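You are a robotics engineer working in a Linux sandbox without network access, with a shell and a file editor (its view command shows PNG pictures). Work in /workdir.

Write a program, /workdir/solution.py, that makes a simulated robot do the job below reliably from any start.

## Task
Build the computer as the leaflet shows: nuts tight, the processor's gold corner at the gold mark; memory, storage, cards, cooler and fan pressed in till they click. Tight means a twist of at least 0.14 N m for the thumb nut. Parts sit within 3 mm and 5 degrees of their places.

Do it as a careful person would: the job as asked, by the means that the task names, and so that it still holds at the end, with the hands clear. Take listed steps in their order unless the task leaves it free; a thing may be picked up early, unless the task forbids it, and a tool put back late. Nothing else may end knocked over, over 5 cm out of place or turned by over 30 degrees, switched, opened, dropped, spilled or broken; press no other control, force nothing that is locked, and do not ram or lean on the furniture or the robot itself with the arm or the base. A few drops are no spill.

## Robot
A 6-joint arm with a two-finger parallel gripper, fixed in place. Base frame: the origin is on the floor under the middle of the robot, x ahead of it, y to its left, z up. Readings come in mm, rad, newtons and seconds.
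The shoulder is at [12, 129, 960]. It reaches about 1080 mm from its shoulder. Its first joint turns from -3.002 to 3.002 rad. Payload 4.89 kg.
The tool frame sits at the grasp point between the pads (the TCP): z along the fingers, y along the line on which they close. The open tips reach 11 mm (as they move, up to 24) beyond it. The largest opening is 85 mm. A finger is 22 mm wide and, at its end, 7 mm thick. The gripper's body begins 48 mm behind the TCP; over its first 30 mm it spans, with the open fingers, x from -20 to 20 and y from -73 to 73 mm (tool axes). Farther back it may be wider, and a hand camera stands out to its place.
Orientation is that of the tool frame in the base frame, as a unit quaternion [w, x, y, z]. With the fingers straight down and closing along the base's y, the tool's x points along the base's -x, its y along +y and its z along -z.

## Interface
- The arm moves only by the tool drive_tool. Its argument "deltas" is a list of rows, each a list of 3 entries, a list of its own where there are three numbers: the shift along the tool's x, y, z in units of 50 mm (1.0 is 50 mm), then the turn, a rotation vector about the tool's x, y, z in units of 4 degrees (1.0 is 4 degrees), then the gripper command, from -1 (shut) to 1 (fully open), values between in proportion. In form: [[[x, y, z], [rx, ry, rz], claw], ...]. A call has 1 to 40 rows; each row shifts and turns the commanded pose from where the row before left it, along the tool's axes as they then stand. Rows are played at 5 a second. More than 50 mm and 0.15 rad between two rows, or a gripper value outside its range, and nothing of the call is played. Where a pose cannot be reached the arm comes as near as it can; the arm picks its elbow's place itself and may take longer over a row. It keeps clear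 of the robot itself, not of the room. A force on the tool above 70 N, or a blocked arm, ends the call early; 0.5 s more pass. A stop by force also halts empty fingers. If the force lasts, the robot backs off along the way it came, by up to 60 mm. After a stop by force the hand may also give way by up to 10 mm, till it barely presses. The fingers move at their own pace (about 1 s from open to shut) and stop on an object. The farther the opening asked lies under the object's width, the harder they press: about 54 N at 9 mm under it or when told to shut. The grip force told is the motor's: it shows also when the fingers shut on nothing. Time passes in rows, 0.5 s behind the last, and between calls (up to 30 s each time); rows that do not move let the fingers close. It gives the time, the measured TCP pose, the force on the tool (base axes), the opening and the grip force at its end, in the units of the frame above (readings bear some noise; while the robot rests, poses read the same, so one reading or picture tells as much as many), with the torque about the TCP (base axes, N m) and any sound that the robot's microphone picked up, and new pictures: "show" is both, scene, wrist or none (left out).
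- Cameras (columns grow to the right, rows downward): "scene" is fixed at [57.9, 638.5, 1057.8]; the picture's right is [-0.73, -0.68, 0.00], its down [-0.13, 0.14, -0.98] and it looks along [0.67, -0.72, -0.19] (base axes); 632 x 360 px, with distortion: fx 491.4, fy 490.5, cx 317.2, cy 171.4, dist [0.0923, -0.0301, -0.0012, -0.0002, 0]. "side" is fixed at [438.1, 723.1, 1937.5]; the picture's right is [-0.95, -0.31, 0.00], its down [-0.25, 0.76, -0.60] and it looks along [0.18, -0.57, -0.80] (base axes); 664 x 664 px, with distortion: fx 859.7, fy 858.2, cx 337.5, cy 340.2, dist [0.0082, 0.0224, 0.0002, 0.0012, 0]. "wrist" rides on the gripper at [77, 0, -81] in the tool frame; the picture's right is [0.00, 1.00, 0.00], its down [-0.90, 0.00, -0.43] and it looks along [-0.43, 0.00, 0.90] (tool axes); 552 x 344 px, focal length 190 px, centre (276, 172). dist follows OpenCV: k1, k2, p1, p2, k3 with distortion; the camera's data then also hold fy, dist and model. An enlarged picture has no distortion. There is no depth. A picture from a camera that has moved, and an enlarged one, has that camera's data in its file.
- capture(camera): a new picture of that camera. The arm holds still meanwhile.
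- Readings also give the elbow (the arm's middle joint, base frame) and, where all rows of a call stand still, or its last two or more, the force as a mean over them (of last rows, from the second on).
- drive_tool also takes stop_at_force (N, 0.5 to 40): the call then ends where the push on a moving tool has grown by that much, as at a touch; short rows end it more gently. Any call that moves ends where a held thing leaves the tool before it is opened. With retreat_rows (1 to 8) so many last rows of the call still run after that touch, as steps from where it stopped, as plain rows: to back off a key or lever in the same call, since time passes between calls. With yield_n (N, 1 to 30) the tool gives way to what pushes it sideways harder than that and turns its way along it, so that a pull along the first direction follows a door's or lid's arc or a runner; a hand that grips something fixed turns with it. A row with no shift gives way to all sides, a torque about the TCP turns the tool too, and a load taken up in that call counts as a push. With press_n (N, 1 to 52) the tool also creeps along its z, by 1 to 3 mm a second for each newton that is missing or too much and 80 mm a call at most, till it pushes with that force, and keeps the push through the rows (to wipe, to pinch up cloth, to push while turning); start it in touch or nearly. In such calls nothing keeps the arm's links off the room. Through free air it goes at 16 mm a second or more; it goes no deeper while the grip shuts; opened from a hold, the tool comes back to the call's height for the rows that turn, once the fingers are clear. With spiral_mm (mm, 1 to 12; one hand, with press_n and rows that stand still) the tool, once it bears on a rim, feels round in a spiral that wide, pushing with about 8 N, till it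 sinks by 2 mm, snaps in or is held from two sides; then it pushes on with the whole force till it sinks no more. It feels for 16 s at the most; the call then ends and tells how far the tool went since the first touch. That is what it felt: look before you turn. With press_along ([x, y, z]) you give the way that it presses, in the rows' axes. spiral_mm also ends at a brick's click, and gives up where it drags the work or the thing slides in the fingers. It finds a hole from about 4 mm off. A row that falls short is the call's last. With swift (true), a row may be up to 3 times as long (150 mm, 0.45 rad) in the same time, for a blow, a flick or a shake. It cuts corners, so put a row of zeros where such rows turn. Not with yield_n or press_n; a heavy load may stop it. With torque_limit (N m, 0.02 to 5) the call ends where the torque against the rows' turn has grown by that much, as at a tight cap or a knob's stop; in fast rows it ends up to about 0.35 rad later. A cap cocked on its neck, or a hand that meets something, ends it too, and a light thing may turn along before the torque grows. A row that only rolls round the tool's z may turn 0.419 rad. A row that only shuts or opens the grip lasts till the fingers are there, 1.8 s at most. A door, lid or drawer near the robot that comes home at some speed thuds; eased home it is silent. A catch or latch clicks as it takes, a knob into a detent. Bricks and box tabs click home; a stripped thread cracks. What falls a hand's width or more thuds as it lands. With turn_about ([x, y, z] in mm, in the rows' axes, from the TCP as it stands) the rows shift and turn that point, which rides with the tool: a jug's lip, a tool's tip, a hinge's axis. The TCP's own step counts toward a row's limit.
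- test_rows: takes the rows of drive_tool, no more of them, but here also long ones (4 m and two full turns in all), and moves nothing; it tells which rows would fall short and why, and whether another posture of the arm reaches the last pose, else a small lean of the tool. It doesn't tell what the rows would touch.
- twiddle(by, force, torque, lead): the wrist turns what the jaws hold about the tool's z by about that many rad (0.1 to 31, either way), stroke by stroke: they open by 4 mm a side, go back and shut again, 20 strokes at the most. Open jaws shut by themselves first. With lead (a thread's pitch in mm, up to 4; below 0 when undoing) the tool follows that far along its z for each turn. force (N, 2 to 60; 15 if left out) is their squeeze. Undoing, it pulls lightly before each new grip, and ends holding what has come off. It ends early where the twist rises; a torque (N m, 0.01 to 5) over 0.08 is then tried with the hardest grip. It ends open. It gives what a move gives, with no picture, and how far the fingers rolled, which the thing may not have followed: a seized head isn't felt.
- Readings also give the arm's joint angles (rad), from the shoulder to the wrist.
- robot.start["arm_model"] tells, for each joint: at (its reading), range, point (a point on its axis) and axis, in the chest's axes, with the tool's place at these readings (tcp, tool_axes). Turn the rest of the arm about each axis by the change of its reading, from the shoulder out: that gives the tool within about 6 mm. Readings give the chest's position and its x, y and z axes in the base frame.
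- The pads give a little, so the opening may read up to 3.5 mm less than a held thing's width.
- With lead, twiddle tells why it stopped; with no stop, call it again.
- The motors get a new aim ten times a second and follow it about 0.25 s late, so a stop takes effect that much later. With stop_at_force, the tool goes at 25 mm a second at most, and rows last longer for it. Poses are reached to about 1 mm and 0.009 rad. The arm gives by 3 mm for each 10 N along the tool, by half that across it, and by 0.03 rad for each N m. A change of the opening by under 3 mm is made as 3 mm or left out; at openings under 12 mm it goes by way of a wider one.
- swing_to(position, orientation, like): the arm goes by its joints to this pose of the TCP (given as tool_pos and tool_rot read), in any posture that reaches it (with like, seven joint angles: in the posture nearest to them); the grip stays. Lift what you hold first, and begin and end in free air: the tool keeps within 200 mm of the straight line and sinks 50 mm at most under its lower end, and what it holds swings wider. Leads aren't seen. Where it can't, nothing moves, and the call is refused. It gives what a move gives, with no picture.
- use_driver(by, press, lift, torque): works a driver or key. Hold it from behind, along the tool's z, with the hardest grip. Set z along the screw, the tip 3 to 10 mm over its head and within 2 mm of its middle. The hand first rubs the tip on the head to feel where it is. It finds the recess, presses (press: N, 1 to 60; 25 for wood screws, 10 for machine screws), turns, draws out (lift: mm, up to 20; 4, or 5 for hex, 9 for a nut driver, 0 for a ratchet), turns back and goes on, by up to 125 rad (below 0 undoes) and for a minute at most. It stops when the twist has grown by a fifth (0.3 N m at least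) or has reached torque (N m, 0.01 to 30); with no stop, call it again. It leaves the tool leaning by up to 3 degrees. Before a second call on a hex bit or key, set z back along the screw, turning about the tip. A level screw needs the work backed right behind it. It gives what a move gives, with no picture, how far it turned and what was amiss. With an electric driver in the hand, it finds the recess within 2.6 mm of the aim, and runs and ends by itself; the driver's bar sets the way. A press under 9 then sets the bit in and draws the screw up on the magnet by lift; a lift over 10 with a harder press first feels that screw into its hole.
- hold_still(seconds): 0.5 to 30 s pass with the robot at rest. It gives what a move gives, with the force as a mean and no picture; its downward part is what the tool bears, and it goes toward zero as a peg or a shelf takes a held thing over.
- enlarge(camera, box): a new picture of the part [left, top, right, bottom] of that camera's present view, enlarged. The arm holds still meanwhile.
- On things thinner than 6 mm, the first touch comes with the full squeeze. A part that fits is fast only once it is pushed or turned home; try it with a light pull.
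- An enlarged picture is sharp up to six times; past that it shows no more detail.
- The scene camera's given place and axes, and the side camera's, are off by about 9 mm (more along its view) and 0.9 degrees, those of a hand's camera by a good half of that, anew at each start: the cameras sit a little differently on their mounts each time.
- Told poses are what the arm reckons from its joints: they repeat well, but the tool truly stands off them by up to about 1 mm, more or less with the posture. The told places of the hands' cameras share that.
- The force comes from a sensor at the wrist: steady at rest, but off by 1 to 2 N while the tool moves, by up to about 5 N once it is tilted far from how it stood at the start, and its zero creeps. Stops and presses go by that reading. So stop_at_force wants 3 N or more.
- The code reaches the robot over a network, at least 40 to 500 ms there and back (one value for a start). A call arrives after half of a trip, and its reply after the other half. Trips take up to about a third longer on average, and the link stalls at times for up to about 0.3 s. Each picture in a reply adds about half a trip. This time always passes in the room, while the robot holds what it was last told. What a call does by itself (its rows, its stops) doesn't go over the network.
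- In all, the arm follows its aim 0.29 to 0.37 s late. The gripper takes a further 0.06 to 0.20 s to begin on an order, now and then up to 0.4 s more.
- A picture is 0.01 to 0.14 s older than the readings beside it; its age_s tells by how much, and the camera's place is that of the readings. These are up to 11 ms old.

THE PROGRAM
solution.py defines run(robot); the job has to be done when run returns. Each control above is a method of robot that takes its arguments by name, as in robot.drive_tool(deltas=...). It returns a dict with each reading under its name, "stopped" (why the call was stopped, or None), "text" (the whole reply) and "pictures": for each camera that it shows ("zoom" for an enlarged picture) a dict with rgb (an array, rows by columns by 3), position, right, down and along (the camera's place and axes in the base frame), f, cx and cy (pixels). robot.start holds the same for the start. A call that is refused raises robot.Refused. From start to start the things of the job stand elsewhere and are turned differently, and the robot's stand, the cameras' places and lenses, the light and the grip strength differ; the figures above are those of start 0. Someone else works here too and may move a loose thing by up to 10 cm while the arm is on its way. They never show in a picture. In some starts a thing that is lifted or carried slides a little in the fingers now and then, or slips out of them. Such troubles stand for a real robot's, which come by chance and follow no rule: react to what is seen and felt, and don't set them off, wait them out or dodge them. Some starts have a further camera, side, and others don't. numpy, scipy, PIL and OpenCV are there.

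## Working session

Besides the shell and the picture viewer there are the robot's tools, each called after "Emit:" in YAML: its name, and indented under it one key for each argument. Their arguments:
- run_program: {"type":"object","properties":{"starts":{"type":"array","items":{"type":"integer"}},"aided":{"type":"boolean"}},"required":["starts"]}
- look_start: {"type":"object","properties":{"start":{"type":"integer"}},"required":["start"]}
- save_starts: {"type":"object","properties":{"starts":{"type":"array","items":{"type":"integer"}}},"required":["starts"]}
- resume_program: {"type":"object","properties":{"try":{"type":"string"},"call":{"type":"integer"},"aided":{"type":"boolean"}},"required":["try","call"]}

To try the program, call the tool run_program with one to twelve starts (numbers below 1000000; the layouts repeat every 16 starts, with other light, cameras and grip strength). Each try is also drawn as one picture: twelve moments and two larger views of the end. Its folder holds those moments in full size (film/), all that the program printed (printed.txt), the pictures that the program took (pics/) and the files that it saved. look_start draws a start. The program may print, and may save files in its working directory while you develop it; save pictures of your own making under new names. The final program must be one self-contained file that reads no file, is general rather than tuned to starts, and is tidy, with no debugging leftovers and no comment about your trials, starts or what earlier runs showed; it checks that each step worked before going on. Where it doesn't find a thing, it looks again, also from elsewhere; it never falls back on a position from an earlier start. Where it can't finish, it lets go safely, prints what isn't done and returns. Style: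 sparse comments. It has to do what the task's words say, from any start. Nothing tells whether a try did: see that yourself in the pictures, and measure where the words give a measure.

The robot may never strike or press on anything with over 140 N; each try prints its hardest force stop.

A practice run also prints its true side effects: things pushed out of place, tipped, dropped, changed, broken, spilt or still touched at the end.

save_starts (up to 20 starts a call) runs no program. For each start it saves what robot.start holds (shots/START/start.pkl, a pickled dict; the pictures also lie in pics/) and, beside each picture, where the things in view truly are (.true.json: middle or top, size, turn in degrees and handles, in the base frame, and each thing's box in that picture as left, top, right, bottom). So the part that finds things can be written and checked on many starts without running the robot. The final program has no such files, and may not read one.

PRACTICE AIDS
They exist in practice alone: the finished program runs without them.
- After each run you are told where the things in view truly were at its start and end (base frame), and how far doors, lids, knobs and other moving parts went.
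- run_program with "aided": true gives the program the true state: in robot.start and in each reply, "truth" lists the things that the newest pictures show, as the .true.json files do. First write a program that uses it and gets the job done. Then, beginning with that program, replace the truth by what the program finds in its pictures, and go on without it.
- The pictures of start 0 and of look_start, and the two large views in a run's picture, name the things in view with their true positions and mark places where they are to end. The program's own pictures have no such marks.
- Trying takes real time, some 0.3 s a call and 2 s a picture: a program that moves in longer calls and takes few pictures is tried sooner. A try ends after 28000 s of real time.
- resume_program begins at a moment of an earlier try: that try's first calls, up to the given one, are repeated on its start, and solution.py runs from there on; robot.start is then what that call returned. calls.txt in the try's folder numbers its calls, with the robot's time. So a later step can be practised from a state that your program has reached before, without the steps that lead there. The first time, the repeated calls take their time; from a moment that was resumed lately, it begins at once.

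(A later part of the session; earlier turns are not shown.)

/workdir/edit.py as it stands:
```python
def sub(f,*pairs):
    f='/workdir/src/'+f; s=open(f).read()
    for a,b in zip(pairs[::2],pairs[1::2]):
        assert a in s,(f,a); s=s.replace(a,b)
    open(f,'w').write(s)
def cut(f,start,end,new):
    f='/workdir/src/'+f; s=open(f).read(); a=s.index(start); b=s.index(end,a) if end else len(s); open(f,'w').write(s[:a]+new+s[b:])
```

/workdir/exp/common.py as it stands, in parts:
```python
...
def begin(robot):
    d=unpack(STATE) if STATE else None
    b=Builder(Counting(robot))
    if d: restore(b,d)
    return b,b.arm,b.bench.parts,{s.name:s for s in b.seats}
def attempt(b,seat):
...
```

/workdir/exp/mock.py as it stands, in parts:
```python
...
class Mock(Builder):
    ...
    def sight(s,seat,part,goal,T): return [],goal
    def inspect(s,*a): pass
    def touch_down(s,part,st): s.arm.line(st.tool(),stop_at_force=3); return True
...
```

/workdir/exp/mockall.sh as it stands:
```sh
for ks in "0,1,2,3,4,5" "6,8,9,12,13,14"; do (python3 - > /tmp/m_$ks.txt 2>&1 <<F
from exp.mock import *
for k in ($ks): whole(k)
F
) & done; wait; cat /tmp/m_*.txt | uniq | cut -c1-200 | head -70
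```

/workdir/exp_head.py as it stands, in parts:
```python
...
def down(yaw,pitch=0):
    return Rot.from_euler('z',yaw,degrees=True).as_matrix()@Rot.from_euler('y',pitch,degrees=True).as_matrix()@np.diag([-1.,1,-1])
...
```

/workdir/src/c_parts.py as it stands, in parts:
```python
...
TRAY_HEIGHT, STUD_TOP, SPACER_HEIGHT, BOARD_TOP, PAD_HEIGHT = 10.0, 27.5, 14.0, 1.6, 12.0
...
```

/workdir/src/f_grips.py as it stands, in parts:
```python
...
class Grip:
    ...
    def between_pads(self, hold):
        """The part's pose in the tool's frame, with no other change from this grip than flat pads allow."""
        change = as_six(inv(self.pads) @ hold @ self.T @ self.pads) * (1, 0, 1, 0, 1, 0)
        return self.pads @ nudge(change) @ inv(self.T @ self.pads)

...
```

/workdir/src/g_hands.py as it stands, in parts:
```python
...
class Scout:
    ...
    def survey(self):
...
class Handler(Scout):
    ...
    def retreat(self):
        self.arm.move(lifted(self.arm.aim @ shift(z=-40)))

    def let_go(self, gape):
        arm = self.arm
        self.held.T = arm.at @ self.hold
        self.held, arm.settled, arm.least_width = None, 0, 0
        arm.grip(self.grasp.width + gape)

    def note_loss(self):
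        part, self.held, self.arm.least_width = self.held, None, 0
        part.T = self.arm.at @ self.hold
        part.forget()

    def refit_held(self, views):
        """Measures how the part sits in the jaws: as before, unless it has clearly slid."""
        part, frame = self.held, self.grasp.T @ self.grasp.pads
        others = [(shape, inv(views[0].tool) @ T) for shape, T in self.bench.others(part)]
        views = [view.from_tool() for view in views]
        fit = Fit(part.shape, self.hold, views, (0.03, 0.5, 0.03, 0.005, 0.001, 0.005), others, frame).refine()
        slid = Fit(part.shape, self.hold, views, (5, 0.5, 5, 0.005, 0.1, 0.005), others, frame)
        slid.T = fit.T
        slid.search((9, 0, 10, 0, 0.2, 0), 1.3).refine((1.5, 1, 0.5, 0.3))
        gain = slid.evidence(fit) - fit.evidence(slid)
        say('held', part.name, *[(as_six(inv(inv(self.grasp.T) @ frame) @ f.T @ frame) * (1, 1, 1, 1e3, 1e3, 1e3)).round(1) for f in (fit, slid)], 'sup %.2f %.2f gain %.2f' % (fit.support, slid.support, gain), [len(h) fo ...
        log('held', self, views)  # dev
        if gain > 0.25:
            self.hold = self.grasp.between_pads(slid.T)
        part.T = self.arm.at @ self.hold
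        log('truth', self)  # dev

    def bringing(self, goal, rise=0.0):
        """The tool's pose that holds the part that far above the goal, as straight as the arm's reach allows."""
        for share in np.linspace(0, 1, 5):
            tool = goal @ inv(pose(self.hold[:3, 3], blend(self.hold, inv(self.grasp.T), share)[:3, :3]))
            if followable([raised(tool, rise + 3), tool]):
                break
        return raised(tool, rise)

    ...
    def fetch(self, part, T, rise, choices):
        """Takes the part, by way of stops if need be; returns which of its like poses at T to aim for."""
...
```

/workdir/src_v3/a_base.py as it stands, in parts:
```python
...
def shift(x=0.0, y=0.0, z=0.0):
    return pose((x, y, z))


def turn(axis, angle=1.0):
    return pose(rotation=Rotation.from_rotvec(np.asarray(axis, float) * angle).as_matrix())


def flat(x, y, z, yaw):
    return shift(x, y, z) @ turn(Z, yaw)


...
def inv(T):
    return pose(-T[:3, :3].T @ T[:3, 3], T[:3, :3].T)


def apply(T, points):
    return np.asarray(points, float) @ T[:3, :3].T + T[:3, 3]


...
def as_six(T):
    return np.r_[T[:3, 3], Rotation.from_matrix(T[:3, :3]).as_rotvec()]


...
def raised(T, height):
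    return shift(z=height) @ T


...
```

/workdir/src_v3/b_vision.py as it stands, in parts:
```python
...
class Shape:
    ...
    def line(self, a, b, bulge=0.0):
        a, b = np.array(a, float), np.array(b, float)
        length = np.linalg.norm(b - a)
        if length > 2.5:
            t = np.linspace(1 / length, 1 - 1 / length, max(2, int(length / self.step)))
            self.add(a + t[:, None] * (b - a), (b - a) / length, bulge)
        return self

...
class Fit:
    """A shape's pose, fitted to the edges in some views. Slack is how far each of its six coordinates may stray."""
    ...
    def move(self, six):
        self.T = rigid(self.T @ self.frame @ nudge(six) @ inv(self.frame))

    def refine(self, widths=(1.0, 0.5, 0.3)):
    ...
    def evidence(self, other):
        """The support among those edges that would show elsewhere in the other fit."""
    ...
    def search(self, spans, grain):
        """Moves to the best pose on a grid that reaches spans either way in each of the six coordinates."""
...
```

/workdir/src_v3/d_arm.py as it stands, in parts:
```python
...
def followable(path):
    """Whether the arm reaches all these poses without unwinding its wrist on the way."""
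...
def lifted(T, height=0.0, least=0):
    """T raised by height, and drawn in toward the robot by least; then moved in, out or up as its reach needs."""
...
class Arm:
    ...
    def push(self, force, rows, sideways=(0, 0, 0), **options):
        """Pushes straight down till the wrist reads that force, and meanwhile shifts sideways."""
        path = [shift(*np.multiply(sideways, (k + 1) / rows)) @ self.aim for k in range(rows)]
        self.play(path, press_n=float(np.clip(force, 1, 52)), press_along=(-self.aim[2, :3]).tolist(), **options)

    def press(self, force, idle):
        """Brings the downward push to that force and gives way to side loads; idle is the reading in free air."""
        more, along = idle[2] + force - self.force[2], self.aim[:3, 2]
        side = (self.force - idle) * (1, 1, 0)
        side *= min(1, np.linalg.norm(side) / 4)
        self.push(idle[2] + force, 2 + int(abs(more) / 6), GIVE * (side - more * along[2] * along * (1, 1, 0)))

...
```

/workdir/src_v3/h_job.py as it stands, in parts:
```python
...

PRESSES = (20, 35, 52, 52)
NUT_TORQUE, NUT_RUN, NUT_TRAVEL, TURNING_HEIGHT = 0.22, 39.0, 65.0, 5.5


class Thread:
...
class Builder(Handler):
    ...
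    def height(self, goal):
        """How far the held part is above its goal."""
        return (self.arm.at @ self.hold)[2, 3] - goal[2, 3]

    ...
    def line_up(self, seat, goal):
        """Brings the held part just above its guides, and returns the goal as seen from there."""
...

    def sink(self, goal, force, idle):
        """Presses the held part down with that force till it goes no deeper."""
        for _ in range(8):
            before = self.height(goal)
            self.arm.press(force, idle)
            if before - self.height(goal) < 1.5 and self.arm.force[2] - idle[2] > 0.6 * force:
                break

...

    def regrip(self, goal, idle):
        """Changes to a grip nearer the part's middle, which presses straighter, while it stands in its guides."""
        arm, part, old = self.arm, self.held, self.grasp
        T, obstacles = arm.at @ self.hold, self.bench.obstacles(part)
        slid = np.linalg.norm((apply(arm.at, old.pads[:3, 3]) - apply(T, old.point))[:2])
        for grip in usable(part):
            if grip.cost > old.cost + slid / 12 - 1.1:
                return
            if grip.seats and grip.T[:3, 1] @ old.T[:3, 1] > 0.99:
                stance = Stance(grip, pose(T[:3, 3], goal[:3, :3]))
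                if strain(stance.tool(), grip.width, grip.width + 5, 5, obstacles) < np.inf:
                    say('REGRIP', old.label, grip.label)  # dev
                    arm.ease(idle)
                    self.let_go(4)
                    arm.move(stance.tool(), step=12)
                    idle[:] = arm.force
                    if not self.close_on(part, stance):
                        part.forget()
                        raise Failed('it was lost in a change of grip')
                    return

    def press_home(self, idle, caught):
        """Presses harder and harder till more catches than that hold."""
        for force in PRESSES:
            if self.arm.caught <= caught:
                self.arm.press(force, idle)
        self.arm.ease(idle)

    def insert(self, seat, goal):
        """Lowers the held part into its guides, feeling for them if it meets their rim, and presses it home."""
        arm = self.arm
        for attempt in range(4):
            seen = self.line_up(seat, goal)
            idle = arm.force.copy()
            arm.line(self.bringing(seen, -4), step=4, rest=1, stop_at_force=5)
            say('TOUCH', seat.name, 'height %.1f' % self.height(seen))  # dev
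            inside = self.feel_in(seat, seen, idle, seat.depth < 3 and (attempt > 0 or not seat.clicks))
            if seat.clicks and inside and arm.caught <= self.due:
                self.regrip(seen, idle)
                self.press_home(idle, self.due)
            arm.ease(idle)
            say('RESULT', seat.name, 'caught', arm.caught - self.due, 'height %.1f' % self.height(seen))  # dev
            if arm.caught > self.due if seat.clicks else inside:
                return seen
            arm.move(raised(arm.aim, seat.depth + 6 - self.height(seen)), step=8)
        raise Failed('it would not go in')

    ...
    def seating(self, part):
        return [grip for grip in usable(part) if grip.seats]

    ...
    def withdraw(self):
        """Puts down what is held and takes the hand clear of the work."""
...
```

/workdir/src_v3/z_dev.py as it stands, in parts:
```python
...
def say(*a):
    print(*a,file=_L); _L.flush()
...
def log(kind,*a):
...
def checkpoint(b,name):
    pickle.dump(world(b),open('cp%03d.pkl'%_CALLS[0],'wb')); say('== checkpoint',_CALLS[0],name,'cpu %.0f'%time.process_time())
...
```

```bash
cd /workdir && python3 - <<'F'
from edit import *
cut('g_hands.py',"        fit = Fit(part.shape, self.hold, views, (0.03","        part.T = self.arm.at @ self.hold\n        log('truth'",
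'''        fit = Fit(part.shape, self.hold, views, (0.5, 0.5, 0.4, 0.005, 0.008, 0.005), others, frame).refine()
        slid = Fit(part.shape, self.hold, views, (5, 0.5, 5, 0.005, 0.1, 0.005), others, frame)
        slid.T = fit.T
        slid.search((9, 0, 10, 0, 0.2, 0), 1.3).refine((1.5, 1, 0.5, 0.3))
        best = slid if slid.evidence(fit) - fit.evidence(slid) > 0.25 else fit
        hold = self.grasp.between_pads(best.T)
        change = as_six(inv(self.hold @ frame) @ hold @ frame)
        clear = np.max(np.abs(change[::2]) / (2, 4 if self.grasp.feels else 2, 0.025)) > 1
        say('held', part.name, *[(as_six(inv(inv(self.grasp.T) @ frame) @ f.T @ frame) * (1, 1, 1, 1e3, 1e3, 1e3)).round(1) for f in (fit, slid)], 'sup %.2f %.2f gain %.2f' % (fit.support, slid.support, slid.evidence(fit) - fit.evidence(slid)), [len(h) for h in fit.hits], 'SLID' * int(clear))  # dev
        log('held', self, views)  # dev
        if clear:
            self.hold = hold
''')
cut('h_job.py','    def sink(self','    def regrip(self','''    def corner_first(self, seat, goal, lean=1.0):
        """Gets the tab of the held part into its slot: one corner is tried across the slot till it sinks in, and is
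        led to the slot's end; then the other comes down. False if the corner finds no way in."""
        arm, tilt = self.arm, lean * (0.02 + 1.7 / seat.tab)

        def tool(place, end, angle=tilt):
            corner = shift(end * seat.tab)
            return self.bringing(goal @ corner @ shift(*place) @ turn(Y, end * angle) @ inv(corner))

        def place(end):
            return apply(inv(goal) @ arm.at @ self.hold, (end * seat.tab, 0, 0)) - end * seat.tab * X

        above, below = seat.depth + 2.5, seat.depth - 4
        end = max((-1, 1), key=lambda end: (followable([tool((0, 0, above + 3), end)]), end * self.grasp.point[0]))
        for across in PROBES:
            arm.move(tool((-3 * end, across, above), end), step=6)
            arm.line(tool((-3 * end, across, below), end), step=1.2, rest=1, stop_at_force=3.5)
            say('PECK %.1f' % across, place(end).round(2))  # dev
            if place(end)[2] < seat.depth - 1:
                break
        else:
            return False
        depth = max(place(end)[2] + 0.5, below)
        arm.line(tool((3 * end, across, depth), end), step=0.8, rest=1, stop_at_force=3.5)
        say('END', end, place(end).round(2))  # dev
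        along = place(end)[0] + PRELOAD[0] * end
        arm.line(tool((along, across, min(depth + 1, seat.depth - 2)), end, 0), step=1.5, angle=0.02, rest=1)
        say('LEVEL', place(end).round(2), place(-end).round(2), ((arm.force) @ goal[:3, :3]).round(1), arm.torque @ goal[:3, :3])  # dev
        return True

    def sink(self, goal, force, idle):
        """Presses the held part down with that force till it goes no deeper."""
        for _ in range(8):
            before = self.height(goal)
            self.arm.press(force, idle)
            if before - self.height(goal) < 1.5 and self.arm.force[2] - idle[2] > 0.6 * force:
                break

''')
sub('h_job.py','''PRESSES = (20, 35, 52, 52)
''','''PRESSES = (20, 35, 52, 52)
PROBES = (0, 0.6, -0.6, -1.2, 1.2, 0.3, -0.3, 0.9, -0.9, 1.7, -1.7, 2.2, -2.2)
PRELOAD = [0.5]
''')
F
cat > exp/slot.py <<'F'
def trial(b,seat,like,k,rng):
    arm=b.arm
    seen=b.line_up(seat,like); idle=arm.force.copy()
    off=np.zeros(3) if k==0 else rng.normal(size=3)*(0.8,0.5,0.004)
    lean,pre=[(1,.5),(1,0),(1,1),(.7,.5),(1.4,.5),(1,.5)][k]; PRELOAD[0]=pre
    g=seen@flat(off[0],off[1],0,off[2])
    say('TRIAL',seat.name,k,'lean',lean,'pre',pre,'off',(off*(1,1,1000)).round(1),'idle',(idle@g[:3,:3]).round(1),b.grasp.label)
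    ok=b.corner_first(seat,g,lean)
    rel=lambda:(as_six(inv(seen)@arm.at@b.hold)*(1,1,1,1e3,1e3,1e3)).round(1)
    if ok:
        arm.line(raised(arm.aim,-4 if seat.clicks else -8),step=1.2,rest=1,stop_at_force=3.5)
        say('DOWN',rel(),((arm.force-idle)@g[:3,:3]).round(1),arm.torque@g[:3,:3],'caught',arm.caught-b.due)
    if k==5 and ok:
        if seat.clicks: b.regrip(seen,idle); b.press_home(idle,b.due)
        else: arm.line(b.bringing(seen,-4),step=4,rest=1,stop_at_force=5)
        say('HOME',rel(),'caught',arm.caught-b.due)
        return True
    if arm.caught>b.due: say('EARLY CLICK'); return True
    arm.move(raised(arm.aim,seat.depth+8-b.height(seen)),step=6)
    return False
def run(robot):
    b,arm,P,S=begin(robot); rng=np.random.default_rng(int(abs(robot.start['pictures']['scene']['position'][0])*100))
    b.survey(); checkpoint(b,'surveyed')
    S['mainboard'].T=np.eye(4); S['mainboard'].depth=STUD_TOP
    if not attempt(b,S['mainboard']): return
    for name in ('memory stick 1','network card','graphics card','drive'):
        seat,part=S[name],P[name]; say('START',name)
        if float(arm.text.split('\n')[0][6:])>800: break
        try:
            goal=b.goal(seat); like=b.fetch(part,goal,seat.depth+16,b.seating(part))
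            for k in range(6):
                if name=='drive' and k in(1,2,3): continue
                if trial(b,seat,like,k,rng): b.let_go(5); part.T,part.fixed=like,True; b.due=arm.caught; b.retreat(); break
            else: b.let_go(5); part.T,part.fixed=like,True; b.retreat()
        except Exception as e:
            say('FAILED',name,repr(e)); say(traceback.format_exc())
            if b.held is not None: b.let_go(6)
            part.fixed=True; part.T=None; b.due=arm.caught
            try: arm.line(lifted(arm.aim@shift(z=-30),60))
            except Exception: pass
    b.withdraw()
F
python3 - <<'F'
from edit import *
cut('h_job.py','''            arm.line(self.bringing(seen, -4), step=4, rest=1, stop_at_force=5)
''','''            if seat.clicks and inside''','''            if seat.tab and not self.corner_first(seat, seen):
                inside = False
            else:
                arm.line(raised(arm.aim, -4 - self.height(seen)) if seat.tab else self.bringing(seen, -4), step=4, rest=1, stop_at_force=5)
                say('TOUCH', seat.name, 'height %.1f' % self.height(seen))  # dev
                if not seat.tab and (self.height(seen) > seat.inside or seat.depth < 3 and (attempt > 0 or not seat.clicks)):
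                    arm.push(idle[2] + 11, 8, spiral_mm=3)
                inside = self.height(seen) < seat.inside
''')
F
./mk.sh exp/slot.py && time bash exp/mockall.sh
```

```text
Traceback (most recent call last):
  File "<stdin>", line 2, in <module>
  File "/workdir/exp/mock.py", line 55, in whole
    try: b.complete(s)
         ~~~~~~~~~~^^^
  File "/workdir/src/h_job.py", line 361, in complete
    self.install(seat)
    ~~~~~~~~~~~~^^^^^^
  File "/workdir/src/h_job.py", line 334, in install
    self.place_scene_camera()
    ~~~~~~~~~~~~~~~~~~~~~~~^^
  File "/workdir/src/g_hands.py", line 113, in place_scene_camera
    view = self.arm.watch(work.shape.corners(work.T), 50)
  File "/workdir/src/d_arm.py", line 303, in watch
    picture = self.shoot(self.scene, *self.scene.frame(self.scene.told, points, margin, 6))
  File "/workdir/src/d_arm.py", line 287, in shoot
    reply = self.robot.enlarge(camera=camera.name, box=np.r_[at - half, at + half].tolist())
            ^^^^^^^^^^^^^^^^^^
AttributeError: 'Fake' object has no attribute 'enlarge'
Traceback (most recent call last):
  File "<stdin>", line 2, in <module>
  File "/workdir/exp/mock.py", line 55, in whole
    try: b.complete(s)
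         ~~~~~~~~~~^^^
  File "/workdir/src/h_job.py", line 361, in complete
    self.install(seat)
    ~~~~~~~~~~~~^^^^^^
  File "/workdir/src/h_job.py", line 334, in install
    self.place_scene_camera()
    ~~~~~~~~~~~~~~~~~~~~~~~^^
  File "/workdir/src/g_hands.py", line 113, in place_scene_camera
    view = self.arm.watch(work.shape.corners(work.T), 50)
  File "/workdir/src/d_arm.py", line 303, in watch
    picture = self.shoot(self.scene, *self.scene.frame(self.scene.told, points, margin, 6))
  File "/workdir/src/d_arm.py", line 287, in shoot
    reply = self.robot.enlarge(camera=camera.name, box=np.r_[at - half, at + half].tolist())
            ^^^^^^^^^^^^^^^^^^
AttributeError: 'Fake' object has no attribute 'enlarge'
real	0m0.982s
user	0m1.821s
sys	0m0.105s
```

```bash
cd /workdir && sed -i 's/    def inspect(s,\*a): pass/    def inspect(s,*a): pass\n    def place_scene_camera(s): pass/' exp/mock.py && time bash exp/mockall.sh
```

```text
   REGRIP ([0, -24, 90], [-0.0, -0.4, -0.9], 'x') ([0, 0, 90], [0.0, 0.0, -1.0], 'x') insert cooler
   REGRIP ([2, 0, 22], [-0.5, 0.0, -0.9], 'y') ([0, 0, 22], [0.0, 0.0, -1.0], 'y') insert fan
   REGRIP ([5, -7, 59], [0.5, 0.0, -0.9], 'y') ([5, -7, 59], [0.0, 0.0, -1.0], 'y') insert graphics card
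layout 0 time 880 calls 359 cpu 8 worst (np.float64(1.1), 'insert storage module') []
   route 125 0 -2.8 insert storage module
   MISHAP fan Failed('a place is out of reach') take fan
  FAILED fan: a place is out of reach
   REGRIP ([5, -7, 59], [0.5, 0.0, -0.9], 'y') ([5, -7, 59], [0.0, 0.0, -1.0], 'y') insert graphics card
layout 1 time 888 calls 359 cpu 15 worst (np.float64(0.5), 'insert storage module') ['cooler', 'fan', 'fan', 'fan', 'fan', 'fan']
   REGRIP ([0, 0, 30], [0.5, 0.0, -0.9], 'y') ([0, 0, 30], [0.0, 0.0, -1.0], 'y') insert memory stick 2
   REGRIP ([0, -2, 50], [0.6, 0.0, -0.8], 'y') ([0, -2, 50], [0.0, 0.0, -1.0], 'y') insert network card
   REGRIP ([-10, -7, 66], [0.7, 0.0, -0.7], 'y') ([5, -7, 59], [0.0, 0.0, -1.0], 'y') insert graphics card
layout 2 time 1004 calls 398 cpu 23 worst (np.float64(1.1), 'insert storage module') ['cooler']
   REGRIP ([0, -12, 90], [0.0, -0.4, -0.9], 'x') ([0, 0, 90], [0.0, 0.0, -1.0], 'x') insert cooler
   MISHAP fan Failed('a place is out of reach') take fan
   REGRIP ([-2, 0, 22], [0.5, 0.0, -0.9], 'y') ([0, 0, 22], [0.0, 0.0, -1.0], 'y') insert fan
   REGRIP ([5, -7, 59], [0.4, 0.0, -0.9], 'y') ([5, -7, 59], [0.0, 0.0, -1.0], 'y') insert graphics card
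layout 3 time 897 calls 361 cpu 10 worst (np.float64(1.1), 'insert storage module') ['fan']
   REGRIP ([-14, 0, 17], [0.0, 0.0, -1.0], 'y') ([0, 0, 14], [0.0, 0.0, -1.0], 'y') insert storage module
   REGRIP ([2, 0, 22], [-0.4, 0.0, -0.9], 'y') ([0, 0, 22], [0.0, 0.0, -1.0], 'y') insert fan
   REGRIP ([5, -7, 59], [0.6, 0.0, -0.8], 'y') ([5, -7, 59], [0.0, 0.0, -1.0], 'y') insert graphics card
layout 4 time 935 calls 384 cpu 18 worst (np.float64(0.5), 'insert storage module') ['cooler', 'PSU moved']
   route 125 0 -2.4 insert storage module
   REGRIP ([-2, 0, 22], [0.6, 0.0, -0.8], 'y') ([0, 0, 22], [0.0, 0.0, -1.0], 'y') insert fan
layout 5 time 937 calls 374 cpu 23 worst (np.float64(1.1), 'insert storage module') ['cooler', 'PSU moved']
   REGRIP ([-30, 0, 30], [0.1, 0.0, -1.0], 'y') ([0, 0, 30], [0.0, 0.0, -1.0], 'y') insert memory stick 1
   REGRIP ([0, 0, 30], [0.5, 0.0, -0.9], 'y') ([0, 0, 30], [0.0, 0.0, -1.0], 'y') insert memory stick 2
   REGRIP ([0, -2, 50], [0.6, 0.0, -0.8], 'y') ([0, -2, 50], [0.0, 0.0, -1.0], 'y') insert network card
   REGRIP ([5, -7, 66], [0.8, 0.0, -0.6], 'y') ([5, -7, 59], [0.0, 0.0, -1.0], 'y') insert graphics card
layout 6 time 1155 calls 446 cpu 24 worst (np.float64(1.0), 'take fan') ['cooler', 'fan']
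   route 125 0 -5.8 insert storage module
   REGRIP ([-28, 0, 17], [0.1, 0.0, -1.0], 'y') ([0, 0, 14], [0.0, 0.0, -1.0], 'y') insert storage module
   REGRIP ([-42, 0, 30], [0.5, 0.0, -0.9], 'y') ([0, 0, 30], [0.0, 0.0, -1.0], 'y') insert memory stick 1
   REGRIP ([0, 12, 90], [0.0, -0.4, -0.9], 'x') ([0, 0, 90], [0.0, 0.0, -1.0], 'x') insert cooler
   REGRIP ([-2, 0, 22], [0.5, 0.0, -0.9], 'y') ([0, 0, 22], [0.0, 0.0, -1.0], 'y') insert fan
layout 8 time 892 calls 363 cpu 18 worst (np.float64(0.5), 'insert storage module') []
   REGRIP ([-28, 0, 17], [0.3, 0.0, -1.0], 'y') ([0, 0, 14], [0.0, 0.0, -1.0], 'y') insert storage module
   REGRIP ([-2, 0, 22], [0.5, 0.0, -0.9], 'y') ([0, 0, 22], [0.0, 0.0, -1.0], 'y') insert fan
   REGRIP ([5, -7, 59], [0.7, 0.0, -0.7], 'y') ([5, -7, 59], [0.0, 0.0, -1.0], 'y') insert graphics card
layout 9 time 884 calls 357 cpu 11 worst (np.float64(0.5), 'insert storage module') []
   MISHAP storage module Failed('found no way to grip it') tighten nut 4
  FAILED storage module: found no way to grip it
   REGRIP ([0, 0, 90], [-0.0, -0.6, -0.8], 'x') ([0, 0, 90], [0.0, 0.0, -1.0], 'x') insert cooler
   REGRIP ([2, 0, 22], [-0.8, 0.0, -0.6], 'y') ([0, 0, 22], [0.0, 0.0, -1.0], 'y') insert fan
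layout 12 time 901 calls 364 cpu 52 worst (np.float64(0.8), 'take spacer 3') ['mainboard']
   REGRIP ([-30, 0, 30], [0.1, 0.0, -1.0], 'y') ([0, 0, 30], [0.0, 0.0, -1.0], 'y') insert memory stick 2
   REGRIP ([-2, 0, 22], [0.5, 0.0, -0.9], 'y') ([0, 0, 22], [0.0, 0.0, -1.0], 'y') insert fan
   REGRIP ([0, -2, 50], [0.4, 0.0, -0.9], 'y') ([0, -2, 50], [0.0, 0.0, -1.0], 'y') insert network card
   REGRIP ([5, -7, 59], [0.7, 0.0, -0.7], 'y') ([5, -7, 59], [0.0, 0.0, -1.0], 'y') insert graphics card
layout 13 time 1017 calls 394 cpu 20 worst (np.float64(1.5), 'insert graphics card') ['cooler']
   REGRIP ([5, -7, 59], [0.5, 0.0, -0.9], 'y') ([5, -7, 59], [0.0, 0.0, -1.0], 'y') insert graphics card
layout 14 time 865 calls 351 cpu 7 worst (np.float64(1.1), 'insert storage module') []
real	2m13.483s
user	3m49.106s
sys	0m0.307s
```

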